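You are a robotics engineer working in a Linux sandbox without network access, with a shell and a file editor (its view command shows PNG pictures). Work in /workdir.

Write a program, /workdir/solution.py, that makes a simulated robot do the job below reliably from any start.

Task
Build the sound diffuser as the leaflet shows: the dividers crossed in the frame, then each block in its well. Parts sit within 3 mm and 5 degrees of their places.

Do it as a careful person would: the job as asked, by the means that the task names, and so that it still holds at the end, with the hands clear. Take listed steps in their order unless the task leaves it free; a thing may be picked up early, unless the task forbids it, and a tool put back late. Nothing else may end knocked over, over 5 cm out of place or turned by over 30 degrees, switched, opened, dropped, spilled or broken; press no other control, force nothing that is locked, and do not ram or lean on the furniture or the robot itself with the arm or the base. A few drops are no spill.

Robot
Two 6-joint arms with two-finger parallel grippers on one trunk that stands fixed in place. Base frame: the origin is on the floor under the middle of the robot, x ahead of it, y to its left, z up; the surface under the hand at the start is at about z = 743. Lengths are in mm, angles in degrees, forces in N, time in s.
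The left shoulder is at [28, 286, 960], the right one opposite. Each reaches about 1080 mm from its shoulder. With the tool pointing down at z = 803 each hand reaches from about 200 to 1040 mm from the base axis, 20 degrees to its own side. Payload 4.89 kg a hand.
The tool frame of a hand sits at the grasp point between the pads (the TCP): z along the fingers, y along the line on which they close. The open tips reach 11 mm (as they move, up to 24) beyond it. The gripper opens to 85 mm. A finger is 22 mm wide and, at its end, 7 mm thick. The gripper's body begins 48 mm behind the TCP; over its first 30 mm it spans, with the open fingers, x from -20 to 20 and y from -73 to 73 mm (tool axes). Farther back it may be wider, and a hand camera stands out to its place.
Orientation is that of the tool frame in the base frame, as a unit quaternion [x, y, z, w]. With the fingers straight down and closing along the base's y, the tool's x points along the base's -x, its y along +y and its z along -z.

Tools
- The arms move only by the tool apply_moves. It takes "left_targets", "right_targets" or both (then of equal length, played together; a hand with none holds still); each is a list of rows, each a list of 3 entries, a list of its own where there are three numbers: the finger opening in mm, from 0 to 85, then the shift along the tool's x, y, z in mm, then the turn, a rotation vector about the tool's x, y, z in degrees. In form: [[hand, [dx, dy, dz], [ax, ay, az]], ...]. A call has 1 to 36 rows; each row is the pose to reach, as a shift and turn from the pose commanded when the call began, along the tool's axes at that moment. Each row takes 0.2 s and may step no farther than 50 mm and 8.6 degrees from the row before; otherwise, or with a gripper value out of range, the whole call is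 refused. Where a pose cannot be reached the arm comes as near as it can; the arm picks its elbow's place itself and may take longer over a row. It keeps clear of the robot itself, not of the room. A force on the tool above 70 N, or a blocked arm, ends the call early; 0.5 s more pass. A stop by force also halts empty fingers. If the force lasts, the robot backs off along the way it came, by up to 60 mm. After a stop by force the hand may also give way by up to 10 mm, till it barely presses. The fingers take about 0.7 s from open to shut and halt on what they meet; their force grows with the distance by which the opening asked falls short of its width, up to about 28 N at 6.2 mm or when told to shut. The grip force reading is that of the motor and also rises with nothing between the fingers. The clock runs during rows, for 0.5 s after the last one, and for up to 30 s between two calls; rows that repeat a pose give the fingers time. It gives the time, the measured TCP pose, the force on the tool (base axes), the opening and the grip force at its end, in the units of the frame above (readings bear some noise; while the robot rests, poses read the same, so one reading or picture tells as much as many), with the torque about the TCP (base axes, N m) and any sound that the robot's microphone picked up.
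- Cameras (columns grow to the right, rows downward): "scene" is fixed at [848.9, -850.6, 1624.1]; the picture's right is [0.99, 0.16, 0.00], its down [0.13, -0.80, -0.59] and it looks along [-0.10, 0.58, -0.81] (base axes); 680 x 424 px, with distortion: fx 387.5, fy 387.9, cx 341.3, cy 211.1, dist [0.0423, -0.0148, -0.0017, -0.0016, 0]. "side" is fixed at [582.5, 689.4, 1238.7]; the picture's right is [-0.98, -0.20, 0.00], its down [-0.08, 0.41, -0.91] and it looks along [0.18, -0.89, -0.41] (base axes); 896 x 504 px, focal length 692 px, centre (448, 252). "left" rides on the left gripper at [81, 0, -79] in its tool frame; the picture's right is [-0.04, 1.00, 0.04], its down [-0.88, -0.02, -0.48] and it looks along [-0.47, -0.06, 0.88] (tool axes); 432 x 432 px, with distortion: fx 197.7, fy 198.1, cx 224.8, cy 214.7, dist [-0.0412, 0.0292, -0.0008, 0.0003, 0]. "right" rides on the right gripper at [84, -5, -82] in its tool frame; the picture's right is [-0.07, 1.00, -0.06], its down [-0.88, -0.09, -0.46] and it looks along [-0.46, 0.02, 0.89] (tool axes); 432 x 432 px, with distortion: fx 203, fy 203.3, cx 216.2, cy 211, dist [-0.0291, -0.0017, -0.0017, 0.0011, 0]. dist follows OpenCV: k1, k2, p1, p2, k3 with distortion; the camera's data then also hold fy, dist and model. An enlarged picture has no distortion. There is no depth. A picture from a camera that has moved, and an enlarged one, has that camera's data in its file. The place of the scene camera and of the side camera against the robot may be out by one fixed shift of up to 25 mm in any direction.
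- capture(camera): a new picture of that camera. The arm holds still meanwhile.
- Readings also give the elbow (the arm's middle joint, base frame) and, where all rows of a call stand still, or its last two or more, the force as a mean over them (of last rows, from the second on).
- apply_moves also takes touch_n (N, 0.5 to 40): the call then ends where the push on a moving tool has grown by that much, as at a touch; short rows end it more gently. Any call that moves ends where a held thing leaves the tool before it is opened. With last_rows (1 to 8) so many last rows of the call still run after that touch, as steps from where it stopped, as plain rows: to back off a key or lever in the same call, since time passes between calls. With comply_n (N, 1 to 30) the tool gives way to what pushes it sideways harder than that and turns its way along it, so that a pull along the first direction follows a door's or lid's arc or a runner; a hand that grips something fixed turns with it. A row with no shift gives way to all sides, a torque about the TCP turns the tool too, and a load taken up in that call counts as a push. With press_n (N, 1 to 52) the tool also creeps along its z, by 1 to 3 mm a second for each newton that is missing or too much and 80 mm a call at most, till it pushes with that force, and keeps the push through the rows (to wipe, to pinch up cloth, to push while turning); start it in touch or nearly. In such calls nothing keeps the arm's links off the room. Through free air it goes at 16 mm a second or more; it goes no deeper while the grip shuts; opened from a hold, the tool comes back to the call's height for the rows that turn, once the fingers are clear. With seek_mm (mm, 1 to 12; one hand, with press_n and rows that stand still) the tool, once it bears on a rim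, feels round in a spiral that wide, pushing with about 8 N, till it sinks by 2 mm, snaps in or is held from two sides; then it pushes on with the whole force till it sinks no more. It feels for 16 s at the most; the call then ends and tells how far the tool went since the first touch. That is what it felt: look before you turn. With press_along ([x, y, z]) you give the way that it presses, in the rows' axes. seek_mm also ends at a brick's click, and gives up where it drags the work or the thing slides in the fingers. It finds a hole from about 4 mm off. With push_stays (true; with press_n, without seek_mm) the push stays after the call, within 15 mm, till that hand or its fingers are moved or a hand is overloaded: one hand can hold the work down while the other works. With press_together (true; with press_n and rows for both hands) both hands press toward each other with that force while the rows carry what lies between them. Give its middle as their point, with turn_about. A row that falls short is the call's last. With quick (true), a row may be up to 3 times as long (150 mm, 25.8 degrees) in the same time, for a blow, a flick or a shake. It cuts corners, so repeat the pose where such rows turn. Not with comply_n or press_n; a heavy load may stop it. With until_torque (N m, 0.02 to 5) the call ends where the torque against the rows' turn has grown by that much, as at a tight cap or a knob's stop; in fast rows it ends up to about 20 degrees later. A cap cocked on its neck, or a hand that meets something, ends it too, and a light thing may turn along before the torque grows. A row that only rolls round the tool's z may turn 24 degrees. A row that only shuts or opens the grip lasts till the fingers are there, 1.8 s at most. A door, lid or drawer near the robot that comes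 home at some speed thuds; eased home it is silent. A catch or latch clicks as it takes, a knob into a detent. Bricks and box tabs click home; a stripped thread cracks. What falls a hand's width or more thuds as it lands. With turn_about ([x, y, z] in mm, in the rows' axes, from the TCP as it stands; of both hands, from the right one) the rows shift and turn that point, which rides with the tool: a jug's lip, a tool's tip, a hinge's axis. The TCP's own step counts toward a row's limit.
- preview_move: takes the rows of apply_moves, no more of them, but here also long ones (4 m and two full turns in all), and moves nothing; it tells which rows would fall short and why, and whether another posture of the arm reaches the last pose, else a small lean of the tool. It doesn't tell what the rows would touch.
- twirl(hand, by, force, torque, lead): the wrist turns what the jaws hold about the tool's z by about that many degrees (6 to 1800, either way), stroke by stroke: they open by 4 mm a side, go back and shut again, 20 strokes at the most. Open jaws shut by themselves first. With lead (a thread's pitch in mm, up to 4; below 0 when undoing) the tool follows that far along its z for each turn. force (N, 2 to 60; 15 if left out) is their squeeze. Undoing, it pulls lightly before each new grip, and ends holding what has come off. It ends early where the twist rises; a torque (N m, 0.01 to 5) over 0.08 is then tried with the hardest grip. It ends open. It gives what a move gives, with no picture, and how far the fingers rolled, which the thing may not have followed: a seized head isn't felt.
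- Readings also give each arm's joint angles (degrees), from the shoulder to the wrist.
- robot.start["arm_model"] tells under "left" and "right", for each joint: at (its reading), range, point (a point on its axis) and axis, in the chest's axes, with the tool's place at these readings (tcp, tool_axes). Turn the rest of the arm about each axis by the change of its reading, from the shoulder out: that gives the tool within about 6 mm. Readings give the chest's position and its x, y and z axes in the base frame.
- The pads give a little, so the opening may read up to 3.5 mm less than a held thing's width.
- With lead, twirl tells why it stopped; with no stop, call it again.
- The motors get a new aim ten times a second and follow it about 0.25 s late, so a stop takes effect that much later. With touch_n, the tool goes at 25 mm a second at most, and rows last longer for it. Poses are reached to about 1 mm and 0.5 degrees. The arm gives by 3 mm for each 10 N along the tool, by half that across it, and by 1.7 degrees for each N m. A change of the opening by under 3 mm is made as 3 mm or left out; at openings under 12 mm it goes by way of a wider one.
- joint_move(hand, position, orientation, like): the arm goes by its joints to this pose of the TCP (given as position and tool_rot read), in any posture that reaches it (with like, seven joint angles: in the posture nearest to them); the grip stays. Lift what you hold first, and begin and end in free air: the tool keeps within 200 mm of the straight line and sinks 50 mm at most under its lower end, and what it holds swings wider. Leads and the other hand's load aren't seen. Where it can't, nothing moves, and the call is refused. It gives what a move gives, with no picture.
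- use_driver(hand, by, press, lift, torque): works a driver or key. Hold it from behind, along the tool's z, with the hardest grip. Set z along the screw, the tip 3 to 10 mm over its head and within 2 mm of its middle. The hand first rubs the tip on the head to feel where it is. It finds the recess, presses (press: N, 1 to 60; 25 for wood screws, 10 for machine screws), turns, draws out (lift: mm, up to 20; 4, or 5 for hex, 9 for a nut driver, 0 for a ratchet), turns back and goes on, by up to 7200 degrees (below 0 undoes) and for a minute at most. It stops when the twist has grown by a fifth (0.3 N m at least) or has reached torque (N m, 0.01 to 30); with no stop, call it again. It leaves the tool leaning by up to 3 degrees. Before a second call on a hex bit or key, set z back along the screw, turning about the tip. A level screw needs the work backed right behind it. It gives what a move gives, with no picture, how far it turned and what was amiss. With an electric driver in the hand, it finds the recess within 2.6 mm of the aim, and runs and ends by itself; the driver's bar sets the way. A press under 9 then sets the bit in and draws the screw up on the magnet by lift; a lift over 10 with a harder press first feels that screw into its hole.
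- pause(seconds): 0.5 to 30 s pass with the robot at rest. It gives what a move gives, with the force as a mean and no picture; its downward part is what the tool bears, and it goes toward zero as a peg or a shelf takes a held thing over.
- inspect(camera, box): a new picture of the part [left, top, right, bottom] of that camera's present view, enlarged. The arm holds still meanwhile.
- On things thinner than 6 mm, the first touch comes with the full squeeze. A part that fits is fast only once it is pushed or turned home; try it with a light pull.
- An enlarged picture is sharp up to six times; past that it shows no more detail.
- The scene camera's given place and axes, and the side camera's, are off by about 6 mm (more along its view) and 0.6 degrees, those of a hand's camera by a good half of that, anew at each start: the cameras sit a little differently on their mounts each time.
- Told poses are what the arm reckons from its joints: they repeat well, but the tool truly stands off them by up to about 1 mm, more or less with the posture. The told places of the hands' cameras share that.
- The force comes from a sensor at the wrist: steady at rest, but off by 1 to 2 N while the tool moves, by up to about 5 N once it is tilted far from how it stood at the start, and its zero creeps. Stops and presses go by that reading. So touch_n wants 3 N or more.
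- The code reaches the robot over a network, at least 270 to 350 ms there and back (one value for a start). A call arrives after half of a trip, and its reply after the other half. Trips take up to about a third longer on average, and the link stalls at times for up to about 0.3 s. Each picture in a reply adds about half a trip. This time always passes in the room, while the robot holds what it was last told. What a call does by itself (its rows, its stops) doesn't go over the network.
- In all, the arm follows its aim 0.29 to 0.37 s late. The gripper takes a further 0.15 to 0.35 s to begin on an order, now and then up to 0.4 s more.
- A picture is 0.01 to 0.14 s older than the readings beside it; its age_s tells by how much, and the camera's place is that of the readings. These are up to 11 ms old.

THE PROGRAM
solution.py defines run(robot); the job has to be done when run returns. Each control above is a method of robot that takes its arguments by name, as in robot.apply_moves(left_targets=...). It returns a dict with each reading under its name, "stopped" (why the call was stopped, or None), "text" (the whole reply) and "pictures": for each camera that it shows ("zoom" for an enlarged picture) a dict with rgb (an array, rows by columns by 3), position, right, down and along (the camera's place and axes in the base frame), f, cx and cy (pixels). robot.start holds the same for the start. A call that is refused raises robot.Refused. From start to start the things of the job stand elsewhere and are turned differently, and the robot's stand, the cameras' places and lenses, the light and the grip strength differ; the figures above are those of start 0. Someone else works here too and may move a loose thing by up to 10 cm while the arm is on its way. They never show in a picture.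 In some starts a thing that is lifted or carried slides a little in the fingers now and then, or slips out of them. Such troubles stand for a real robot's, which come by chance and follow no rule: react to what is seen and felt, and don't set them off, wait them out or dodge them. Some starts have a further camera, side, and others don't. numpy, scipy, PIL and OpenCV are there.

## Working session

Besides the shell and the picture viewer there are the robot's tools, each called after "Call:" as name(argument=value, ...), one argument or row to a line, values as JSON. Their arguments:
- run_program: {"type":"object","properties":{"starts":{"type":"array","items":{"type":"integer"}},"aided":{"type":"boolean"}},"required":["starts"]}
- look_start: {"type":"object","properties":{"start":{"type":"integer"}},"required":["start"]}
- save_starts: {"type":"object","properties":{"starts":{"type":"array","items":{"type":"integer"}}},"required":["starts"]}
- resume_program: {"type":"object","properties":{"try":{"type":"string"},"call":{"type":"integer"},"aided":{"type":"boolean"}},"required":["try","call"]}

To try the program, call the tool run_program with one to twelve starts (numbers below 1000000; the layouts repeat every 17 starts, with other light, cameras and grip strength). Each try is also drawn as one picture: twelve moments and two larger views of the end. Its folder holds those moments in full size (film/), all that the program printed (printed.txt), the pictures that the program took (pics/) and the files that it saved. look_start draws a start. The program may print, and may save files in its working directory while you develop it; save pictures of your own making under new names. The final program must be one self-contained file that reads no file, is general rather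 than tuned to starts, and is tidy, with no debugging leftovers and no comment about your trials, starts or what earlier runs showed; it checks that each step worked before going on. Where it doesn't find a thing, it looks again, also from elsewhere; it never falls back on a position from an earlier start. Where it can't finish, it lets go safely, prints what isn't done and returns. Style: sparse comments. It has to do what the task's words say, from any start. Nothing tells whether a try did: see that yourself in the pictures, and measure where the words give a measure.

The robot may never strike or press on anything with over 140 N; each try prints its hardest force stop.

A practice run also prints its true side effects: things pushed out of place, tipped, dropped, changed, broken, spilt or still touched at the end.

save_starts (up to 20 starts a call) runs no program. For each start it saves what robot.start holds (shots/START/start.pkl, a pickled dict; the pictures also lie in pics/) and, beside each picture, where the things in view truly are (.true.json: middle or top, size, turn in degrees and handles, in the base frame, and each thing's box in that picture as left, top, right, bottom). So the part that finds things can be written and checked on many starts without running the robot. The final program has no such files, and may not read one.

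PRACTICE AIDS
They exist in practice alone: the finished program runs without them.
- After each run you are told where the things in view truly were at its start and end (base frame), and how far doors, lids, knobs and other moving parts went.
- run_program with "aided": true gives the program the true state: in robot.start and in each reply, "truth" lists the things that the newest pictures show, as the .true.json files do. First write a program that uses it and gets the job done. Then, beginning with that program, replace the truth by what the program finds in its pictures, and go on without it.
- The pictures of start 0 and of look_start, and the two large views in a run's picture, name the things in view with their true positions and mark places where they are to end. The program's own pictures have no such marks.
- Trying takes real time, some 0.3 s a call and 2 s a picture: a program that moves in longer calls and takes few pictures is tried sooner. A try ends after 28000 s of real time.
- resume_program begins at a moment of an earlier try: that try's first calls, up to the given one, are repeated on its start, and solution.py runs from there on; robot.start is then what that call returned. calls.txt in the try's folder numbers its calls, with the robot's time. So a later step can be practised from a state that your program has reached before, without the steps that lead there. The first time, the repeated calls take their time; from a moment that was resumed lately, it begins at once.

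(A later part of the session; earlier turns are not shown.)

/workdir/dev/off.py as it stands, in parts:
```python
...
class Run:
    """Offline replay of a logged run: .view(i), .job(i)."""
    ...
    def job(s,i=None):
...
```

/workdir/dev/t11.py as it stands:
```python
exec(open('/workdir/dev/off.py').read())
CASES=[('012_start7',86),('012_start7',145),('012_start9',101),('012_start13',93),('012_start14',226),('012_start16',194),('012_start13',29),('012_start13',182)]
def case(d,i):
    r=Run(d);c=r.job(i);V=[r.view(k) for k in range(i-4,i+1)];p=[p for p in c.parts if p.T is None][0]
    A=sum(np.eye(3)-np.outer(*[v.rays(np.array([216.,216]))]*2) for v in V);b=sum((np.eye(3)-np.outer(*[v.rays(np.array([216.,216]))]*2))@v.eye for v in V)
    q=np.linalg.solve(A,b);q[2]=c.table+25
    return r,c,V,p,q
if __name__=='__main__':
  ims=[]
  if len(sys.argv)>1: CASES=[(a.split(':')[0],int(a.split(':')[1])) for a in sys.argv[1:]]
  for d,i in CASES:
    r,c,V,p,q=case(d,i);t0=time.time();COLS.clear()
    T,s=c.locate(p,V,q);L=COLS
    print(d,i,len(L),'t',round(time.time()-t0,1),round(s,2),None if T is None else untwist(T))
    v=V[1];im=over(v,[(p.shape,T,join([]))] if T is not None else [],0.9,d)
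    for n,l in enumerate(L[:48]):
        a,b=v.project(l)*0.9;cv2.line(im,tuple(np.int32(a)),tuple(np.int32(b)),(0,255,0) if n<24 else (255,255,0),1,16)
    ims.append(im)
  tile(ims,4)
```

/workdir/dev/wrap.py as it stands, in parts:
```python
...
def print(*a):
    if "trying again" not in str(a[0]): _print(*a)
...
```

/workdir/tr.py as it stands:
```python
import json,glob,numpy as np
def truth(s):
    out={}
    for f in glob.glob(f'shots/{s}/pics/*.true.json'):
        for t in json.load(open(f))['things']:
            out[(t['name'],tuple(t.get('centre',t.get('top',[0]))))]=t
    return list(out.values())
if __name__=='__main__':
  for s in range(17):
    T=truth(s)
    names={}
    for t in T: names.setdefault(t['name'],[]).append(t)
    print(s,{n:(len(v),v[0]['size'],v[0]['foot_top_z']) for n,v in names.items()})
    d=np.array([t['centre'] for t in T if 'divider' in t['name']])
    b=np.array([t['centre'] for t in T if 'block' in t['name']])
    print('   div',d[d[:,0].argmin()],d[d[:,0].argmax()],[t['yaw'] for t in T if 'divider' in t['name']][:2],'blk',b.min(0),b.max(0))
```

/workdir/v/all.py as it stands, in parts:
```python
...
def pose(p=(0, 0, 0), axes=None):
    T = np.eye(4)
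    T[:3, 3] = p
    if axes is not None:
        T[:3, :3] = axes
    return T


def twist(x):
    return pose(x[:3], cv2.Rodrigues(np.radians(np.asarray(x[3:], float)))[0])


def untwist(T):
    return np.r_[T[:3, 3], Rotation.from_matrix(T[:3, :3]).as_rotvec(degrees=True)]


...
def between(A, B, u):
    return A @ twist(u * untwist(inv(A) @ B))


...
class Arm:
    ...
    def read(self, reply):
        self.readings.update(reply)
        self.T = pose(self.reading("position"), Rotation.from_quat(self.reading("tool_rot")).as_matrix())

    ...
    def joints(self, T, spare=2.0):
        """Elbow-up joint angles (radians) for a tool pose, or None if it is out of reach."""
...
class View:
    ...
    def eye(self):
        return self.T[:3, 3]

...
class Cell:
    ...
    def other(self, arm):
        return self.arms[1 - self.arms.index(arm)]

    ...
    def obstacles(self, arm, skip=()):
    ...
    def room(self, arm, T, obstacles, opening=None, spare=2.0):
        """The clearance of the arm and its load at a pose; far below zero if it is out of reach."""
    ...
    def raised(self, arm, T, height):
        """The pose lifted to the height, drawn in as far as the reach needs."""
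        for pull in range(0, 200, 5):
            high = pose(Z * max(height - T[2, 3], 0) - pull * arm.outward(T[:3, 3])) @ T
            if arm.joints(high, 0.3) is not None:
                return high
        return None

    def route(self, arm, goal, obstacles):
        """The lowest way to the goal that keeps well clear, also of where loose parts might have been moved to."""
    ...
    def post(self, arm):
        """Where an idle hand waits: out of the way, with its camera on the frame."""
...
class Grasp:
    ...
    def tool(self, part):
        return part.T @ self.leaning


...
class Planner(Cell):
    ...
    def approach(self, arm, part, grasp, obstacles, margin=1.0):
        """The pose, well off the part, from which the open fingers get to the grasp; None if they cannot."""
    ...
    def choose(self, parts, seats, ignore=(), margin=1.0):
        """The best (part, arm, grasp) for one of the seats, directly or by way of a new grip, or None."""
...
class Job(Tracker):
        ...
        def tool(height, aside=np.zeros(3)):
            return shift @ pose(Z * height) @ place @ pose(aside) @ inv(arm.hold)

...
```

```bash
cd /workdir && cat dev/off.py dev/t12.py; sed -n 262,290p src/50_cell.py; ls runs/013_start108 runs/013_start108/film
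```

```text
import pickle,glob,sys,time
sys.path.insert(0,'/workdir')
_src=''.join(open(f).read() for f in sorted(glob.glob('/workdir/src/*.py')));open('/workdir/v/all.py','w').write(_src)
exec(compile(_src,'/workdir/v/all.py','exec'))
np.set_printoptions(precision=2,suppress=True,linewidth=170)
from tr import truth
note=print
class Run:
    """Offline replay of a logged run: .view(i), .job(i)."""
    def __init__(s,name):
        s.d=sorted(glob.glob(f'/workdir/runs/{name}'))[-1];s.C=pickle.load(open(s.d+'/cell.pkl','rb'));s.L=pickle.load(open(s.d+'/log.pkl','rb'))
    def job(s,i=None):
        class R: start=s.C['start']
        c=Job(R);J=s.C if i is None else s.L[i]['job']
        for k in('frame','scale','leaflet','rack','plan','surveyed'): setattr(c,k,J[k])
        for a,d in zip(c.arms,J['arms']): a.__dict__.update(d);a.read(s.L[-1 if i is None else i]['state'])
        for k,T,seat,h in J['parts']:
            p=Part(k,T,c.scale);p.seat=seat;c.parts.append(p)
            if h: p.holder=c.arms[h=='right'];p.holder.part=p
        if i is not None: a=c.arms[s.L[i]['cam']=='right'];a.T=camera_pose(s.L[i])@inv(a.mount)
        for a in c.arms: a.aim=a.T
        return c
    def view(s,i):
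        p=dict(s.L[i]);a=s.C['arms'][p['cam']=='right'];p['rgb']=cv2.imdecode(p['enc'],1)
        return View(p,a['mount_error'],put(camera_pose(p)@inv(a['mount']),gripper_boxes(int(np.clip(p['state'][p['cam']+'_finger_gap']+1,0,85)))),a['neutral'])
def over(v,items=(),sc=1.,label='',gamma=1.):
    im=cv2.resize(np.uint8(255*(v.rgb[...,::-1]/255)**gamma),None,fx=sc,fy=sc,interpolation=cv2.INTER_CUBIC if sc>1 else cv2.INTER_AREA)
    for (sh,T,oth),col in zip(items,[(0,0,255),(0,255,0),(255,0,255)]*9):
        for u,w in (v.project(carry(T,sh.points[v.visible(sh,T,oth)]))+.5)*sc-.5: cv2.circle(im,(int(u*8),int(w*8)),7,col,-1,16,3)
    cv2.putText(im,str(label),(4,14),0,0.5,(0,255,255),1);return im
def tile(ims,nc,out='/workdir/v/a.png'):
    ims=list(ims)
    while len(ims)%nc: ims.append(ims[0]*0)
    cv2.imwrite(out,np.vstack([np.hstack(ims[i:i+nc]) for i in range(0,len(ims),nc)]))
__name__='x';exec(open('/workdir/dev/t11.py').read())
note=lambda *a:None
def show(c,p):
    t0=time.time();seats=c.open_seats(p.kind);r=c.choose([p],seats)
    print(p.kind,untwist(p.T),r and (r[1].name,round(r[2].cost),round(r[2].width),r[2].lean,r[2].tool(p)[:3,2]),round(time.time()-t0,1))
    if r is None:
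        for a in c.arms:
            O=c.obstacles(a,[c.other(a),p]);G=[g for g in grasps(p) if a.joints(g.tool(p),1) is not None];R=[c.room(a,g.tool(p),O,g.opening,.1) for g in G]
            print('  ',a.name,len(G),max(R,default=None),sum(c.can_pick(a,p,g,O) for g in G))
            if G:
                g=G[np.argmax(R)];B=a.boxes(g.tool(p),g.opening)
                M=np.array([[clearance(B[i:i+1],O[j:j+1]) for j in range(len(O))] for i in range(len(B))]);print('     ',np.unravel_index(M.argmin(),M.shape),g.tool(p)[:3,2])
c=Run('012_start5').job();print(untwist(c.frame),corners(c.leaflet[:1]))
for p in c.parts:
    if p.seat is None: show(c,p)
for d,i in [CASES[k] for k in (0,3,4)]:
    r,c,V,p,q=case(d,i);p.T=c.locate(p,V,q)[0];show(c,p)
        """Adds the upright parts that the views show. Gives the spots where it was not sure."""
        fits, unsure = [], []
        for kinds in (DIVIDERS, *zip(BLOCKS)):
            parts, wanted = [Part(kind, None, self.scale) for kind in kinds], sum(map(self.missing, kinds))
            rest = pose(Z * (parts[0].half[2] + (RACK_BASE * self.scale if kinds == DIVIDERS else 0)))
            for T in seek(parts[0], self.ground, rest, views, self.screens(), area, wanted + 2) if wanted else ():
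                for part in parts:
                    if has_colour(part, T, views, self.screens()):
                        fits.append((*self.sight(part, T, views), part.kind))
        note("gather", *["%s%.2f" % (kind[0], share) for _, share, kind in fits])  #dbg
        for T, share, kind in sorted(fits, key=lambda fit: -fit[1]):
            found = Part(kind, T, self.scale)
            if self.missing(kind) and clearance(found.boxes, self.screens()) > -2:
                found.T, share = self.sight(found, T, views, 1.5)
                COLS.append(("G", kind, found.T, share))  #dbg
                if share > 0.63:
                    self.parts.append(found)
                else:
                    unsure.append(T[:3, 3])
        return unsure

    def missing(self, kind):
        return NUMBERS[kind] - sum(part.kind == kind for part in self.parts)

    def around(self, p, radius):
        middle = carry(inv(self.ground), p)[:2, None]
        return np.clip(middle + (-radius, radius), TABLE_TOP[:, :1], TABLE_TOP[:, 1:])

    def find_parts(self, views):
runs/013_start108:
calls.txt
cell.pkl
film
film.png
log.pkl
notes.txt
pics
printed.txt
solution.py

runs/013_start108/film:
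00_0s.png
01_40s.png
02_79s.png
03_132s.png
04_187s.png
05_263s.png
06_364s.png
07_506s.png
08_690s.png
09_812s.png
10_952s.png
11_1061s.png
```

```bash
cd /workdir && cat src/30_see.py src/40_find.py; cat build.sh; cat dev/wrap.py 2>/dev/null | head -80; cat dev/drop.py
```

```text
# ---------------------------------------------------------------- pictures

def camera_pose(picture):
    u, _, v = np.linalg.svd(np.c_[picture["right"], picture["down"], picture["along"]])
    return pose(picture["position"], u @ v)


def sample(image, uv, mode=cv2.INTER_LINEAR):
    flat = np.clip(uv, -9, 9999).reshape(-1, 2).astype(np.float32)
    rows = np.resize(flat, (len(flat) // 512 + 1, 512, 2))
    values = cv2.remap(image, rows, None, mode, borderMode=cv2.BORDER_REPLICATE)
    return values.reshape(-1, *image.shape[2:])[:len(flat)].reshape(uv.shape[:-1] + image.shape[2:])


def grain(rgb):
    """Edge directions as doubled angles, their strength levelled off."""
    smooth = cv2.GaussianBlur(np.log(rgb + 25), (0, 0), 0.9)
    gy, gx = np.gradient(smooth, axis=(0, 1))
    xx, yy, xy = (np.einsum("ijk,ijk->ij", a, b) for a, b in ((gx, gx), (gy, gy), (gx, gy)))
    return np.dstack([xx - yy, 2 * xy]) / (xx + yy + 0.04 ** 2)[..., None]


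class View:
    """A picture with its camera and the fingers that stand in it."""

    def __init__(self, picture, error=np.eye(4), fingers=join([]), neutral=None):
        self.rgb = np.asarray(picture["rgb"], np.float32)
        self.f, self.centre = picture["f"], np.array([picture["cx"], picture["cy"]]) - 0.5
        self.told = camera_pose(picture)
        self.T = self.told @ error
        self.fingers = put(np.eye(4), fingers, 1.5)
        self.neutral = self.grey() if neutral is None else neutral

    @property
    def eye(self):
        return self.T[:3, 3]

    def project(self, points):
        q = (points - self.eye) @ self.T[:3, :3]
        return np.where(q[..., 2:] > 1, q[..., :2] / np.maximum(q[..., 2:], 1) * self.f + self.centre, -1e4)

    def rays(self, uv):
        d = (np.asarray(uv) - self.centre) / self.f
        return unit(np.concatenate([d, np.ones_like(d[..., :1])], -1) @ self.T[:3, :3].T)

    def within(self, uv, border=3):
        rows, columns = self.rgb.shape[:2]
        u, v = uv[..., 0], uv[..., 1]
        return (u > border) & (v > border) & (u < columns - 1 - border) & (v < rows - 1 - border)

    def density(self, points):
        """Pixels a millimetre at the points."""
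        return self.f / np.maximum((points - self.eye) @ self.T[:3, 2], 1)

    def visible(self, shape, T, others):
        points = carry(T, shape.points)
        k = np.nonzero(self.within(self.project(points)))[0]
        k = k[~hidden(self.eye, points[k], put(T, shape.boxes, -0.03))]
        return k[~hidden(self.eye, points[k], join([self.fingers, others]))]

    def cover(self, boxes):
        """The pixels that the boxes take up."""
        mask = np.zeros(self.rgb.shape[:2], np.uint8)
        for q in carry(inv(self.T), corners(boxes)).reshape(-1, 8, 3):
            if (q[:, 2] > 5).sum() >= 4:
                uv = np.clip(q[:, :2] / np.maximum(q[:, 2:], 5) * self.f + self.centre, -2e4, 2e4)
                cv2.fillConvexPoly(mask, cv2.convexHull(np.int32(uv.round())), 1)
        return mask > 0

    def grey(self):
        """The colour that grey has in this picture."""
        pixels = self.rgb[::4, ::4].reshape(-1, 3)
        pixels = pixels[pixels.max(1) >= np.percentile(pixels.max(1), 35)]
        tint = np.ptp(pixels, axis=1) / (pixels.max(1) + 1)
        return np.median(pixels[tint <= max(0.2, np.percentile(tint, 20))], 0)

    @cached_property
    def tints(self):
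        """Red over green, green over blue and brightness, as logarithms against grey."""
        r, g, b = np.moveaxis(np.log((cv2.GaussianBlur(self.rgb, (0, 0), 0.7) + 8) / (self.neutral + 8)), -1, 0)
        return np.float32([r - g, g - b, g])

    @cached_property
    def blind(self):
        return self.cover(self.fingers)

    @cached_property
    def grain(self):
        return grain(self.rgb)


def edge_scores(shape, poses, views, others, slack, most=160):
    """How well each of some like poses lays the shape's edges on the pictures' edges."""
    total, count = np.zeros(len(poses)), 0
    middle = poses[len(poses) // 2]
    axes = poses[:, :3, :3].transpose(0, 2, 1)
    for view in views:
        k = view.visible(shape, middle, others)
        if len(k) < 8:
            continue
        weight, k = len(k), k[::len(k) // most + 1]
        points = shape.points[k] @ axes + poses[:, None, :3, 3]
        uv = view.project(points)
        t = unit(view.project(points + 0.1 * shape.tangents[k] @ axes) - uv + 1e-9)
        blur = min(slack * view.density(middle[:3, 3]), 12)
        field = sample(cv2.GaussianBlur(view.grain, (0, 0), blur) if blur > 0.7 else view.grain, uv)
        score = field[..., 0] * (t[..., 1] ** 2 - t[..., 0] ** 2) - 2 * field[..., 1] * t[..., 0] * t[..., 1]
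        total += weight * (score * view.within(uv)).mean(1)
        count += weight
    return total / max(count, 1)


def variants(T, shifts, turns=((0,), (0,), (0,))):
    """Poses on a grid of shifts and turns along T's own axes."""
    spins = np.array([twist(np.r_[0, 0, 0, w]) for w in product(*turns)])
    moves = np.array(list(product(*shifts)), float)
    grid = np.repeat(spins, len(moves), 0)
    grid[:, :3, 3] = np.tile(moves, (len(spins), 1))
    return T @ grid


def find_edges(view, points, tangents, reach):
    """For each edge point the nearby edge of the picture: its place, its normal, and if there is one."""
    uv = view.project(points)
    t = unit(view.project(points + 0.1 * tangents) - uv + 1e-9)
    normal = t[:, ::-1] * (-1, 1)
    reach = np.clip(reach * view.density(points), 1.8, 30)[:, None]
    steps = span(reach.max() + 3, 0.5)
    line = uv[:, None] + steps[:, None] * normal[:, None]
    strip = np.mean([sample(view.rgb, line + k * t[:, None], cv2.INTER_CUBIC) for k in (-1.5, -0.5, 0.5, 1.5)], 0)
    slope = 2 * norm(gaussian_filter1d(strip, 1.4, axis=1, order=1), axis=2)
    strength = (slope / (1.0 + 0.012 * strip.mean(2)))[:, 1:-1]
    peak = (slope[:, 1:-1] > slope[:, :-2]) & (slope[:, 1:-1] >= slope[:, 2:]) & (strength > 1)
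    peak &= slope[:, 1:-1] > 0.3 * maximum_filter1d(slope, 13, axis=1)[:, 1:-1]
    merit = peak * (abs(steps[1:-1]) < reach) * np.minimum(strength, 6) * np.exp(-1.4 * (steps[1:-1] / reach) ** 2)
    best, each = merit.argmax(1) + 1, np.arange(len(uv))
    a, b, c = slope[each, best - 1], slope[each, best], slope[each, best + 1]
    offset = steps[best] + 0.25 * np.clip((a - c) / np.minimum(a - 2 * b + c, -1e-6), -1, 1)
    return uv + offset[:, None] * normal, normal, merit.max(1) > 0


def fit_edges(shape, T, views, others, freedom, reaches=(2.0, 1.2, 0.7, 0.5)):
    """Refines a pose. freedom: its spread along and about its own axes. Also gives the share of edges found."""
    start, stiffness = T, 1 / np.square(np.array(freedom, float))
    seen = [(view, view.visible(shape, T, others)) for view in views]
    seen = [(view, k) for view, k in seen if len(k) >= 6]
    if not seen:
        return T, 0.0
    for reach in reaches:
        found = [find_edges(v, carry(T, shape.points[k]), shape.tangents[k] @ T[:3, :3].T, reach) for v, k in seen]
        for _ in range(4):
            H, g, hits = np.diag(stiffness), stiffness * untwist(inv(start) @ T), []
            for (view, k), (uv, normal, ok) in zip(seen, found):
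                points = carry(T, shape.points[k])
                now, density = view.project(points), view.density(points)
                miss = ((now - uv) * normal).sum(1)
                pull = np.c_[normal, -(normal * (now - view.centre)).sum(1) / view.f] * density[:, None]
                pull = pull @ view.T[:3, :3].T @ T[:3, :3]
                J = np.c_[pull, np.radians(np.cross(shape.points[k], pull))]
                weight = ok / (1 + (miss / np.maximum(0.4, reach * density / 3.5)) ** 2) ** 2
                H, g = H + J.T @ (J * weight[:, None]), g + J.T @ (weight * miss)
                hits.append(ok & (abs(miss) < np.maximum(0.8, 0.3 * density)))
            T = T @ twist(-np.linalg.solve(H, g))
    hits = np.concatenate(hits)
    return T, hits.sum() / max(len(hits), 25)


def match_edges(shape, T, views, others, *settings):
    """Refines a pose, and rates it from 0 to 1 by how many of the edges are there and how strong they are."""
    T, share = fit_edges(shape, T, views, others, *settings)
    return T, (share + edge_scores(shape, T[None], views, others, 0, 999)[0]) / 2


def plane_grid(T, xs, ys):
    u, v = np.meshgrid(xs, ys)
    return carry(T, np.dstack([u, v, np.zeros_like(u)]))


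def spot_frame(view):
    """A rough pose of the frame from its green floor, or None."""
    xs, ys = np.arange(350, 1150, 2.0), np.arange(-700, 700, 2.0)
    uv = view.project(plane_grid(pose(Z * (TABLE_GUESS + FLOOR)), xs, ys))
    r, g, b = np.moveaxis(np.log(sample(view.rgb, uv) + 8) - np.log(view.neutral + 8), -1, 0)
    green = np.uint8((g - r > 0.2) & (g - b > 0.04) & view.within(uv))
    green = cv2.morphologyEx(green, cv2.MORPH_OPEN, np.ones((7, 7), np.uint8))
    outlines = cv2.findContours(green, cv2.RETR_EXTERNAL, cv2.CHAIN_APPROX_SIMPLE)[0]
    for outline in sorted(outlines, key=cv2.contourArea, reverse=True):
        (u, v), sides, angle = cv2.minAreaRect(outline)
        if 60 < min(sides) and max(sides) < 120 and cv2.contourArea(outline) > 0.6 * sides[0] * sides[1]:
            centre = np.array([xs[0] + 2 * u, ys[0] + 2 * v, TABLE_GUESS + FLOOR])
            ray = (view.eye - centre) / (view.eye - centre)[2]
            return pose(centre + (ray + Z) * WALL / 2) @ turn(Z, (angle + 45) % 90 - 45)
    return None


def fit_frame(view, T, scale, reach):
    """The frame's pose as this one picture has it, and the share of its edges that were found."""
    shape, nothing = frame_shape(scale), join([])
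    ray = T[:3, 3] - view.eye
    sizes = span(reach / 170, 0.025)
    turns = ((0,), (0,), span(reach / 4, 2) if reach > 15 else (0,))
    poses = np.concatenate([variants(pose(k * ray) @ T, (span(reach, 3), span(reach, 3), (0,)), turns) for k in sizes])
    order = np.argsort(-edge_scores(shape, poses, [view], nothing, 1.2))
    fits = [fit_edges(shape, poses[k], [view], nothing, (9, 9, 9, 0.5, 0.5, 3), (3, 2, 1.2, 0.7, 0.5))
            for k in order[:4]]
    return fit_edges(shape, max(fits, key=lambda fit: fit[1])[0], [view], nothing, (9, 9, 9, 2, 2, 2), (1, 0.6, 0.5))


def adjust(sightings, arms):
    """Solves for the frame, the kit's scale and the cameras' mounts from sightings (arm, view, pose, scale)."""
    model = CORNERS * (OUTER, OUTER, WALL / 4) - Z * WALL / 4
    seen = [view.project(carry(T, model * scale)) for _, view, T, scale in sightings]

    def misses(x):
        points = carry(pose(x[:3]) @ turn(Z, x[3]), model * x[4])
        out = [x[5:17] / np.tile([3, 3, 3, 0.3, 0.3, 0.3], 2) * 0.5, x[17:] / 0.5 * 0.5]
        for (arm, view, _, _), uv in zip(sightings, seen):
            k = 5 + 6 * arms.index(arm)
            q = carry(inv(view.told @ twist(x[k:k + 6])), points + arm.side * x[17:])
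            out.append((q[:, :2] / q[:, 2:] * view.f + view.centre - uv).ravel() * 200 / view.f)
        return np.concatenate(out)

    T, scale = sightings[-1][2:]
    x = least_squares(misses, np.r_[T[:3, 3], heading(T[:, 0]), scale, np.zeros(15)], loss="soft_l1",
                      f_scale=0.5, x_scale="jac").x
    return pose(x[:3]) @ turn(Z, x[3]), round(float(x[4]), 4), [twist(x[5:11]), twist(x[11:17])]


# ---------------------------------------------------------------- finding things

class Part:
    """A divider or block. While it is lost it has no pose, only the pose that it last had."""

    def __init__(self, kind, T, scale):
        self.kind, self.T, self.last = kind, T, T
        self.shape, self.half = part_shape(kind, scale), np.array(SIZES[kind]) * scale / 2
        self.block = box((0, 0, 0), self.half)
        self.holder, self.seat, self.failures = None, None, 0

    @property
    def boxes(self):
        return put(self.T, self.block)

    @property
    def resting(self):
        return self.holder is None and self.T is not None

    @property
    def loose(self):
        return self.resting and self.seat is None

    def width(self, hold):
        across = abs(hold[1, :3])
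        return 2 * (across * (across > 0.2)) @ self.half

    def lose(self):
        if self.holder is not None:
            self.holder.part = None
        if self.T is not None:
            self.last = self.T
        self.T, self.holder, self.seat = None, None, None


def mosaic(views, images, masks, points):
    """The mean of the images at the points, leaving out what the masks hide, and how many views saw each."""
    total, weights, count = 0, 1e-6, 0
    for view, image, mask in zip(views, images, masks):
        uv = view.project(points)
        seen = view.within(uv) & (sample(np.uint8(mask), uv, cv2.INTER_NEAREST) == 0)
        weight = np.float32(seen * np.minimum(view.density(points), 1.5))[(...,) + (None,) * (image.ndim - 2)]
        total, weights, count = total + weight * sample(image, uv), weights + weight, count + seen
    return total / weights, count


def rectangles(image, length, width, angles, rim, most):
    """The best places (score, column, row, angle) of a rectangle that is brighter than all around it."""
    rows, columns = image.shape
    size = int(np.hypot(rows, columns)) + 1
    best, best_angle = np.full(image.shape, -1, np.float32), np.zeros(image.shape)

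    def mean(turned, w, h):
        return cv2.blur(turned, (max(int(w), 1) | 1, max(int(h), 1) | 1))

    for angle in angles:
        M = cv2.getRotationMatrix2D((columns / 2, rows / 2), angle, 1)
        M[:, 2] += (size - columns) / 2, (size - rows) / 2
        turned = cv2.warpAffine(image, M, (size, size), borderMode=cv2.BORDER_REPLICATE)
        sides = [np.roll(mean(turned, length, rim), s * int((width + rim) / 2 + 1.5), 0) for s in (-1, 1)]
        ends = [np.roll(mean(turned, rim, width), s * int((length + rim) / 2 + 1.5), 1) for s in (-1, 1)]
        around = (length * (0.25 * sum(sides) + 0.5 * np.maximum(*sides)) + width * 0.5 * sum(ends)) / (length + width)
        score = cv2.warpAffine(mean(turned, length - 1, width - 1) - around, M, (columns, rows),
                               flags=cv2.INTER_LINEAR | cv2.WARP_INVERSE_MAP)
        best_angle[score > best] = angle
        best = np.maximum(best, score)
    found = []
    for _ in range(most):
        _, score, _, (u, v) = cv2.minMaxLoc(best)
        found.append((score, u, v, best_angle[v, u]))
        taken = cv2.boxPoints(((u, v), (1.7 * length, max(1.7 * width, 3 * rim + width)), best_angle[v, u]))
        cv2.fillConvexPoly(best, np.int32(taken), -1)
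    return found


TINTS = {"lower": ((-0.8, -0.03), (-0.9, -0.06), (-2.5, 0.8)), "upper": ((-0.1, 0.16), (-0.1, 0.18), (-0.8, 2)),
         "short": ((-0.12, 0.22), (-0.08, 0.5), (-0.8, 2)), "medium": ((0.16, 1.2), (0.06, 1.6), (-1.8, 0.6)),
         "tall": ((0.03, 0.55), (-0.12, 0.45), (-3, 0))}


def coloured(kind, tints):
    """Which of the tints a part of that kind can have."""
    return np.all([(low < tint) & (tint < high) for tint, (low, high) in zip(tints, TINTS[kind])], 0)
< truncated lines 312-379 >
    up = int(abs(rest[2, :3]).argmax())
    length, width = 2 * (abs(rest[:2, :3]) @ part.half)
    step = 1.25 if width < 10 else 2.0
    xs, ys = (np.arange(low, high, step) for low, high in area)
    grid = plane_grid(ground @ pose(Z * (rest[2, 3] + part.half[up])), xs, ys)
    total, weights = 0, 0.15
    for view in views:
        uv = view.project(grid)
        free = sample(np.uint8(view.blind | view.cover(others)), uv, cv2.INTER_NEAREST) == 0
        weight = np.float32(free * view.within(uv) * np.minimum(view.density(grid), 1))[..., None]
        smooth = cv2.GaussianBlur(view.rgb, (0, 0), max(0.4, 0.4 * step * view.f / 350))
        total, weights = total + weight * grain(sample(smooth, uv)), weights + weight
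    field = total / weights
    u, v = np.arange(0.25, length / 2, 0.5), np.arange(0.25, width / 2, 0.5)
    beyond = length / 2 + 2 + u[:len(u) // 5]
    quarter = np.vstack([np.c_[u, 0 * u + width / 2], np.c_[0 * v + length / 2, v], np.c_[beyond, 0 * beyond + width / 2]])
    outline = np.vstack([quarter * signs for signs in product((-1, 1), repeat=2)]) / step
    signs = np.tile(np.where(np.arange(len(quarter)) < len(u), -1, 1), 4) / (4 * (len(u) + len(v)))
    radius = int(norm(outline, axis=1).max()) + 1
    best, best_angle = np.zeros(grid.shape[:2], np.float32), np.zeros(grid.shape[:2])
    for angle in np.arange(0, 90 if abs(length - width) < 1 else 180, 200 / length):
        a = np.radians(angle)
        kernel = np.zeros((2 * radius + 1,) * 2, np.float32)
        columns, rows = np.int32((outline @ turn(Z, angle)[:2, :2].T).round() + radius).T
        np.add.at(kernel, (rows, columns), signs)
        score = cv2.filter2D(field @ np.float32([np.cos(2 * a), np.sin(2 * a)]), -1, kernel, borderType=cv2.BORDER_CONSTANT)
        best_angle[score > best] = angle
        best = np.maximum(best, score)
    found = []
    while len(found) < most and best.max() > 0.12:
        column, row = cv2.minMaxLoc(best)[3]
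        found.append(ground @ pose((xs[column], ys[row], 0)) @ turn(Z, best_angle[row, column]) @ rest)
        SC.append(best.max())  #dbg
        size = 1.5 * length / step, max(1.3 * width, 22) / step
        cv2.fillConvexPoly(best, np.int32(cv2.boxPoints(((column, row), size, best_angle[row, column]))), 0)
    return found


def unexplained(view, kind, things, others, leaflet):
    """The pixels beside that kind's colour, without the leaflet and the edges of the known things (shape, pose)."""
    mask = cv2.morphologyEx(np.uint8(coloured(kind, view.tints)), cv2.MORPH_OPEN, np.ones((3, 3)))
    mask = cv2.dilate(mask, np.ones((7, 7)))
    for shape, T in things:
        k = view.visible(shape, T, others)
        ends = [view.project(carry(T, shape.points[k] + s * shape.tangents[k])) for s in (-2, 2)]
        cv2.polylines(mask, np.int32(np.stack(ends, 1).round()), False, 0, 2)
    return mask * ~view.blind * ~view.cover(leaflet)


def space_lines(views, masks, floor, longest, known):
    """Straight edges (pairs of ends, best first) within the masks, placed where the views agree on them."""
    heights = floor + np.arange(-3, 150, 1.5)
    along = np.linspace(0.1, 0.9, 7, dtype=np.float32)[:, None]
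    fields = [view.grain * np.float32(0.3 + 0.7 * mask[..., None]) for view, mask in zip(views, masks)]
    detector, found = cv2.createLineSegmentDetector(quant=1.0), []
    for view, mask in zip(views, masks):
        segments = detector.detect(np.uint8(255 * np.sqrt(view.rgb.mean(2) / 255)))[0]
        for segment in [] if segments is None else segments.reshape(-1, 2, 2):
            rays, pixels = view.rays(segment), segment[0] + along * (segment[1] - segment[0])
            if norm(segment[0] - segment[1]) < 12 or rays[:, 2].max() > -0.2 or sample(mask, pixels).mean() < 0.55:
                continue
            ends = view.eye + rays[:, None] * ((heights - view.eye[2]) / rays[:, 2:])[..., None]
            lengths = norm(ends[0, :, None] - ends[1], axis=2)
            i, j = np.nonzero(lengths < min(longest, 2 * lengths[0, 0]))
            if not len(i) or norm(sample(view.grain, pixels).mean(0)) < 0.1:
                continue
            scores = []
            for other, field in zip(views, fields):
                if other is not view:
                    a, b = np.float32(other.project(ends))
                    t, uv = unit(b[j] - a[i] + 1e-6), a[i, None] + along * (b[j] - a[i])[:, None]
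                    mean = np.einsum("ijk,ij->ik", sample(field, uv), other.within(uv)) / len(along)
                    scores.append(mean[:, 0] * (t[:, 1] ** 2 - t[:, 0] ** 2) - 2 * mean[:, 1] * t[:, 0] * t[:, 1])
            score = np.sqrt(np.maximum(scores, 0)).mean(0)
            k = score.argmax()
            a, b = ends[0, i[k]], ends[1, j[k]]
            if score[k] > 0.4 and inside(a + along * (b - a), known, 2).mean() < 0.6:
                found.append((score[k] ** 4 * norm(segment[0] - segment[1]), np.array([a, b])))
    return [line for _, line in sorted(found, key=lambda each: -each[0])]


def seek_tumbled(part, lines, known, most):
    """Poses of any attitude that lay the part's edges on many of the lines and keep it out of what is known."""
    cloud = np.float32(np.vstack([np.linspace(a, b, int(norm(b - a) / 8) + 2) for a, b in lines[:120]]))
    rolls = np.array([turn(X, angle) for angle in range(0, 360, 6)])
    found = []
    for (a, b), k, sign in product(lines[:24], (0,) if part.kind in DIVIDERS else (0, 2), (1, -1)):
        slack = part.half[k] - norm(b - a) / 2
        if slack > -5:
            x = sign * unit(b - a)
            y = unit(np.cross(Z + 0.01 * X, x))
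            edge = pose(part.half * (np.arange(3) != k), np.roll(np.eye(3), k, 0))
            slides = variants(pose((a + b) / 2, np.c_[x, y, np.cross(x, y)]), (span(max(slack, 0), 4), (0,), (0,)))
            poses = np.float32((slides[:, None] @ rolls @ inv(edge)).reshape(-1, 4, 4))
            near = cloud[norm(cloud - (a + b) / 2, axis=1) < 2 * norm(part.half)]
            q = abs((near - poses[:, None, :3, 3]) @ poses[:, :3, :3]) - np.float32(part.half)
            lowest = np.minimum(np.minimum(q[..., 0], q[..., 1]), np.minimum(q[..., 2], 0))
            support = np.exp((lowest ** 2 - np.einsum("ijk,ijk->ij", q, q)) / 8).sum(1)
            free = (n for n in np.argsort(-support)[:60] if clearance(put(poses[n], part.block), known) > -5)
            found += [(support[n], twist(untwist(poses[n]))) for n in islice(free, 1)]
    poses = []
    for _, T in sorted(found, key=lambda each: -each[0]):
        if not any(inside(corners(put(T, part.block)), put(other, part.block), 3).all() for other in poses):
            poses.append(T)
    return poses[:most]


def fit_tumbled(part, T, views, others):
    """Fits a part of any attitude near the pose T. Gives the pose and its rating."""
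    fits = []
    for flip in (0, 180) if part.kind in DIVIDERS else (0,):
        rough = fit_edges(part.shape, T @ turn(X, flip), views, others, [5] * 6, (3, 2, 1.2))[0]
        shifts = [span(0.5 * half, 1.5) if half == part.half.max() else (0,) for half in part.half]
        poses = variants(rough, shifts)
        rough = poses[edge_scores(part.shape, poses, views, others, 0.5, 400).argmax()]
        fits.append(match_edges(part.shape, rough, views, others, [5] * 6))
    return max(fits, key=lambda fit: fit[1])


SC, COLS, TRIMS = [], [], []  #dbg
def find_leaflet(ground, views):
    """The leaflet's plane (x up its slope, y to the left): where the views agree on what is printed."""
    greys = [cv2.GaussianBlur(view.rgb.mean(2), (0, 0), 1.5) for view in views]

    def plane(x):
        return ground @ pose((x[0], 0, 0)) @ turn(Z, x[1]) @ turn(Y, -x[2])

    def discord(x):
        grid = plane_grid(plane(x), np.arange(20, 260, 4.0), np.arange(-150, 150, 4.0))
        values, seen = [], []
        for view, grey in zip(views, greys):
            uv = view.project(grid)
            ok = view.within(uv) & (sample(np.uint8(view.blind), uv, cv2.INTER_NEAREST) == 0)
            if ok.mean() > 0.3:
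                value = sample(grey, uv)
                values.append((value - value[ok].mean()) / (value[ok].std() + 1))
                seen.append(ok)
        if len(values) < 2:
            return np.inf
        values, seen = np.array(values), np.array(seen)
        mean = (values * seen).sum(0) / np.maximum(seen.sum(0), 1)
        return (abs(values - mean) * seen).sum() / max((seen.sum(0) - 1).clip(0).sum(), 1)

    x = np.array(min(product(range(120, 300, 10), range(-15, 16, 5), (60,)), key=discord), float)
    for k in (1, 1, 0.5, 0.25):
        x = min((x + k * np.array(d) for d in product((-4, 0, 4), (-2, 0, 2), (-1, 0, 1))), key=discord)
    return plane(x)


PRINTS = {None: (-0.35, 0.2, -0.8), "short": (0.1, 0.3, -0.3), "medium": (0.55, 0.35, -0.9), "tall": (0.2, 0.1, -1.1)}


def read_plan(plane, views, middle, reach, step):
    """Finds the view from above on the leaflet. Gives its middle, its size and, if clear, the kind in each well."""
    xs, ys = middle[0] + span(reach[0], step), middle[1] + span(reach[1], step)
    masks = [view.blind for view in views]
    image, count = mosaic(views, [np.dstack(view.tints) for view in views], masks, plane_grid(plane, xs, ys))
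    pale = (count > 0) & (abs(image[..., :2]).sum(2) < 0.2)
    if pale.sum() < 100:
        return None, None, None
    image -= np.median(image[pale & (image[..., 2] >= np.percentile(image[pale][:, 2], 70))], 0)
    ink = np.clip((abs(image[..., :2]).sum(2) - 0.12) / 0.1, 0, 1)
    ink = np.float32(np.where(count > 0, cv2.morphologyEx(ink, cv2.MORPH_CLOSE, np.ones((int(5 / step) | 1,) * 2)), 0.5))
    found = sorted(((*hit, size) for size in np.arange(64, 94, 1.5)
                    for hit in rectangles(ink, size / step, size / step, (0,), 4 / step, 3)), reverse=True)
    kinds = [kind for kind in PRINTS for _ in range(4)]
    for _, u, v, _, size in found[:30]:
        pitch = size / step * PITCH / (2 * OUTER)
        middles = (u, v) + pitch * (np.array(list(product(range(4), repeat=2))) - 1.5)
        uv = middles[:, None] + pitch * np.array(list(product(span(0.2, 0.1), repeat=2)))
        patches = sample(image, uv)
        colours = np.median(patches, 1)
        cost = norm((colours[:, None] - [PRINTS[kind] for kind in kinds]) * (1, 0.6, 0.5), axis=2) ** 2
        chosen = linear_sum_assignment(cost)[1] // 4
        means = np.array([colours[chosen == k].mean(0) for k in range(4)])
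        nearest = norm((patches[:, :, None] - means) * (1, 0.6, 0.5), axis=3).argmin(2)
        typical = norm((means - list(PRINTS.values())) * (1, 0.6, 0.5), axis=1).max() < 0.33
        if typical and (nearest == chosen[:, None]).mean(1).min() > 0.85 and sample(np.float32(count), uv).mean(1).min() > 0.9:
            plan = {well: list(PRINTS)[k] for well, k in zip(product(range(4), repeat=2), chosen)}
            return np.array([xs[u], ys[v], 0]), size, plan
    return np.array([xs[found[0][1]], ys[found[0][2]], 0]), found[0][4], None


#!/bin/bash
# build.sh dev | final
cd /workdir
if [ "$1" = final ]; then cat src/*.py | grep -v '#dbg$' > solution.py; else cat src/*.py dev/wrap.py $2 > solution.py; fi
python3 -m py_compile solution.py && wc -l solution.py


import pickle as _pk, time as _tm, traceback as _tb
np.set_printoptions(precision=2, suppress=True, linewidth=200)
JOB, LOG, NOTES, STATE, CALLS = [], [], [], {}, [0]
def note(*a):
    NOTES.append("%6.1f c%d p%d " % (STATE.get("t", 0), CALLS[0], len(LOG) - 1) + " ".join(str(round(x, 2)) if isinstance(x, float) else str(x) for x in a))
def snap(c):
    return dict(frame=c.frame, scale=c.scale, leaflet=c.leaflet, rack=c.rack, plan=c.plan, surveyed=c.surveyed,
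                parts=[(p.kind, p.T, p.seat, p.holder and p.holder.name) for p in c.parts],
                arms=[dict(mount=a.mount, mount_error=a.mount_error, neutral=a.neutral, hold=a.hold, opening=a.opening) for a in c.arms])
class Wrap:
    def __init__(s, r):
        s.r, s.start, s.Refused = r, r.start, r.Refused
        s.keep(r.start)
    def keep(s, r):
        STATE.update({k: v for k, v in r.items() if k not in ("pictures", "arm_model", "scene", "left", "right", "side", "zoom")})
        extra = {k: v for k, v in r.items() if not k.startswith(("left", "right", "chest")) and k not in ("pictures", "arm_model", "scene", "side", "zoom", "text", "t", "truth") and v is not None}
        extra.update({k: v for k, v in r.items() if k.startswith(("left ", "right ")) and "joints allow" not in k})
        if extra: note("  !!", str(extra)[:260])
        return r
    def __getattr__(s, n):
        def call(**k):
            CALLS[0] += 1
            return s.keep(getattr(s.r, n)(**k))
        return call
    def inspect(s, camera, box):
        CALLS[0] += 1
        r = s.r.inspect(camera=camera, box=box); p = dict(r["pictures"]["zoom"])
        p["enc"] = cv2.imencode(".jpg", p.pop("rgb"), [cv2.IMWRITE_JPEG_QUALITY, 97, cv2.IMWRITE_JPEG_SAMPLING_FACTOR, cv2.IMWRITE_JPEG_SAMPLING_FACTOR_444])[1]
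        p.update(cam=camera, tag="%.0f" % STATE["t"], call=CALLS[0], state=dict(STATE), truth=r.get("truth"), job=snap(JOB[0])); LOG.append(p)
        return r
_run = run
_print = print
def print(*a):
    if "trying again" not in str(a[0]): _print(*a)
def run(robot):
    try:
        _run(Wrap(robot))
    except Exception:
        note(_tb.format_exc()); print(_tb.format_exc()[-350:])
    finally:
        open("notes.txt", "w").write("\n".join(NOTES) + "\n")
        _pk.dump(LOG, open("log.pkl", "wb"))
        st = {k: v for k, v in robot.start.items() if k not in ("scene", "left", "right", "side")}
        st["pictures"] = {k: v for k, v in st["pictures"].items() if k in ("left", "right")}
        _pk.dump(dict(snap(JOB[0]), start=st, sc=SC), open("cell.pkl", "wb"))
        print("cpu %.0f" % _tm.process_time(), "seated", sum(p.seat is not None for p in JOB[0].parts))

_play, RNG, DROPS = Arm.play, [], [0]
def play(self, poses, opening=None, **options):
    poses = list(poses)
    if not RNG: RNG.append(np.random.default_rng(int(abs(self.robot.start["left_position"][0]) * 10) + SEED))
    r = RNG[0]
    if "truth" in self.robot.start and self.part is not None and opening is None and "touch_n" not in options and len(poses) > 5 \
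            and self.part.failures < 1 and DROPS[0] < MAXDROP and r.random() < PDROP[self.part.kind in BLOCKS]:
        k = int(r.integers(2, len(poses) - 1)); DROPS[0] += 1
        _play(self, poses[:k], opening, **options)
        note("DROP", self.part.kind, untwist(self.T @ self.hold), "height", corners(put(self.T @ self.hold, self.part.block))[:, 2].min() - JOB[0].table)
        _play(self, [between(self.aim, poses[k], u) for u in (0.25, 0.5, 0.75, 1)], self.gap + 10)
        _play(self, [self.aim] * 3, 0); self.rest()
        return "the held thing left the tool"
    return _play(self, poses, opening, **options)
Arm.play = play
SEED, MAXDROP, PDROP = 0, 6, (0.13, 0.12)
```

```bash
cd /workdir && cat > dev/t13.py <<'E'
exec(open('/workdir/dev/off.py').read())
r=Run('013_start108');c=r.job(254)
for p in c.parts:
    if p.T is None: p.T=twist(np.array([648.13,-113.96,768.08,31.98,108.66,108.66]));P=p
c.facing=np.eye(4)
print(untwist(c.frame),c.table,[(a.name,a.T[:3,3]) for a in c.arms])
for p in c.parts:
    if p.seat is None: print(p.kind,untwist(p.T))
seats=[c.frame@pose((24,24,20))]
ch=c.choose([P],seats);part,arm,g=ch
print(arm.name,g.cost,g.tool(P),np.degrees(arm.joints(g.tool(P))))
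before=c.approach(arm,P,g,c.obstacles(arm,[c.other(arm),P]),0.2);high=c.raised(arm,before,c.table+150)
print(before,high)
o=c.other(arm);o.T=o.aim=c.post(o)
O=c.obstacles(arm)
for op in (g.opening,85): print(op,[c.room(arm,T,O,op) for T in (g.tool(P),before,high)])
print(c.route(arm,high,O) is None)
arm.T=arm.aim=high;arm.readings[arm.name+'_finger_gap']=g.opening
print(c.route(arm,before,O) is None,[c.room(arm,between(high,before,u),O) for u in np.linspace(0,1,8)])
E
python3 dev/t13.py; sed -n 514,530p runs/013_start108/calls.txt | cut -c1-200
```

```text
[824.34  43.36 787.25   0.     0.    12.54] 746.8334629488542 [('left', array([ 674.64,   47.55, 1005.42])), ('right', array([ 449.4, -219.5, 1059.5]))]
tall [1096.29 -222.03  798.73   -0.     -0.     54.05]
tall [ 648.13 -113.96  768.08   31.98  108.66  108.66]
tall [ 992.85 -106.39  799.79   -0.     -0.     53.04]
tall [992.48 -12.17 798.11  -0.    -0.    98.82]
left 25.0 [[   0.23    0.84    0.49  623.5 ]
 [   0.36   -0.54    0.76 -152.17]
 [   0.91    0.     -0.42  770.3 ]
 [   0.      0.      0.      1.  ]] [-50.77  76.79  32.47  33.48  59.56 -52.5 ]
[[   0.23    0.84    0.49  595.68]
 [   0.36   -0.54    0.76 -195.33]
 [   0.91    0.     -0.42  794.24]
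 [   0.      0.      0.      1.  ]] [[   0.23    0.84    0.49  591.82]
 [   0.36   -0.54    0.76 -192.15]
 [   0.91    0.     -0.42  896.83]
 [   0.      0.      0.      1.  ]]
59.305099999999996 [np.float64(5.426109621758748), np.float64(21.930915480491414), np.float64(-42.6062154354722)]
85 [np.float64(5.614055983858549), np.float64(29.55358413089519), np.float64(-42.6062154354722)]
True
True [np.float64(-42.6062154354722), np.float64(-33.08906070689058), np.float64(-23.57745935040116), np.float64(-14.071404402041924), np.float64(-4.570888904280224), np.float64(6.0834102150354), np.float64(15.57464233756426), np.float64(21.93091548049147)]
514 858.7 s inspect
515 862.8 s apply_moves
516 863.2 s inspect
517 868.3 s pause
518 869.7 s pause
519 873.3 s pause
520 874.7 s pause
521 878.2 s pause
522 879.6 s pause
523 883.2 s pause
524 884.6 s pause
525 888.2 s pause
526 889.7 s pause
527 893.3 s pause
528 894.8 s pause
529 898.5 s apply_moves
530 903.0 s apply_moves
```

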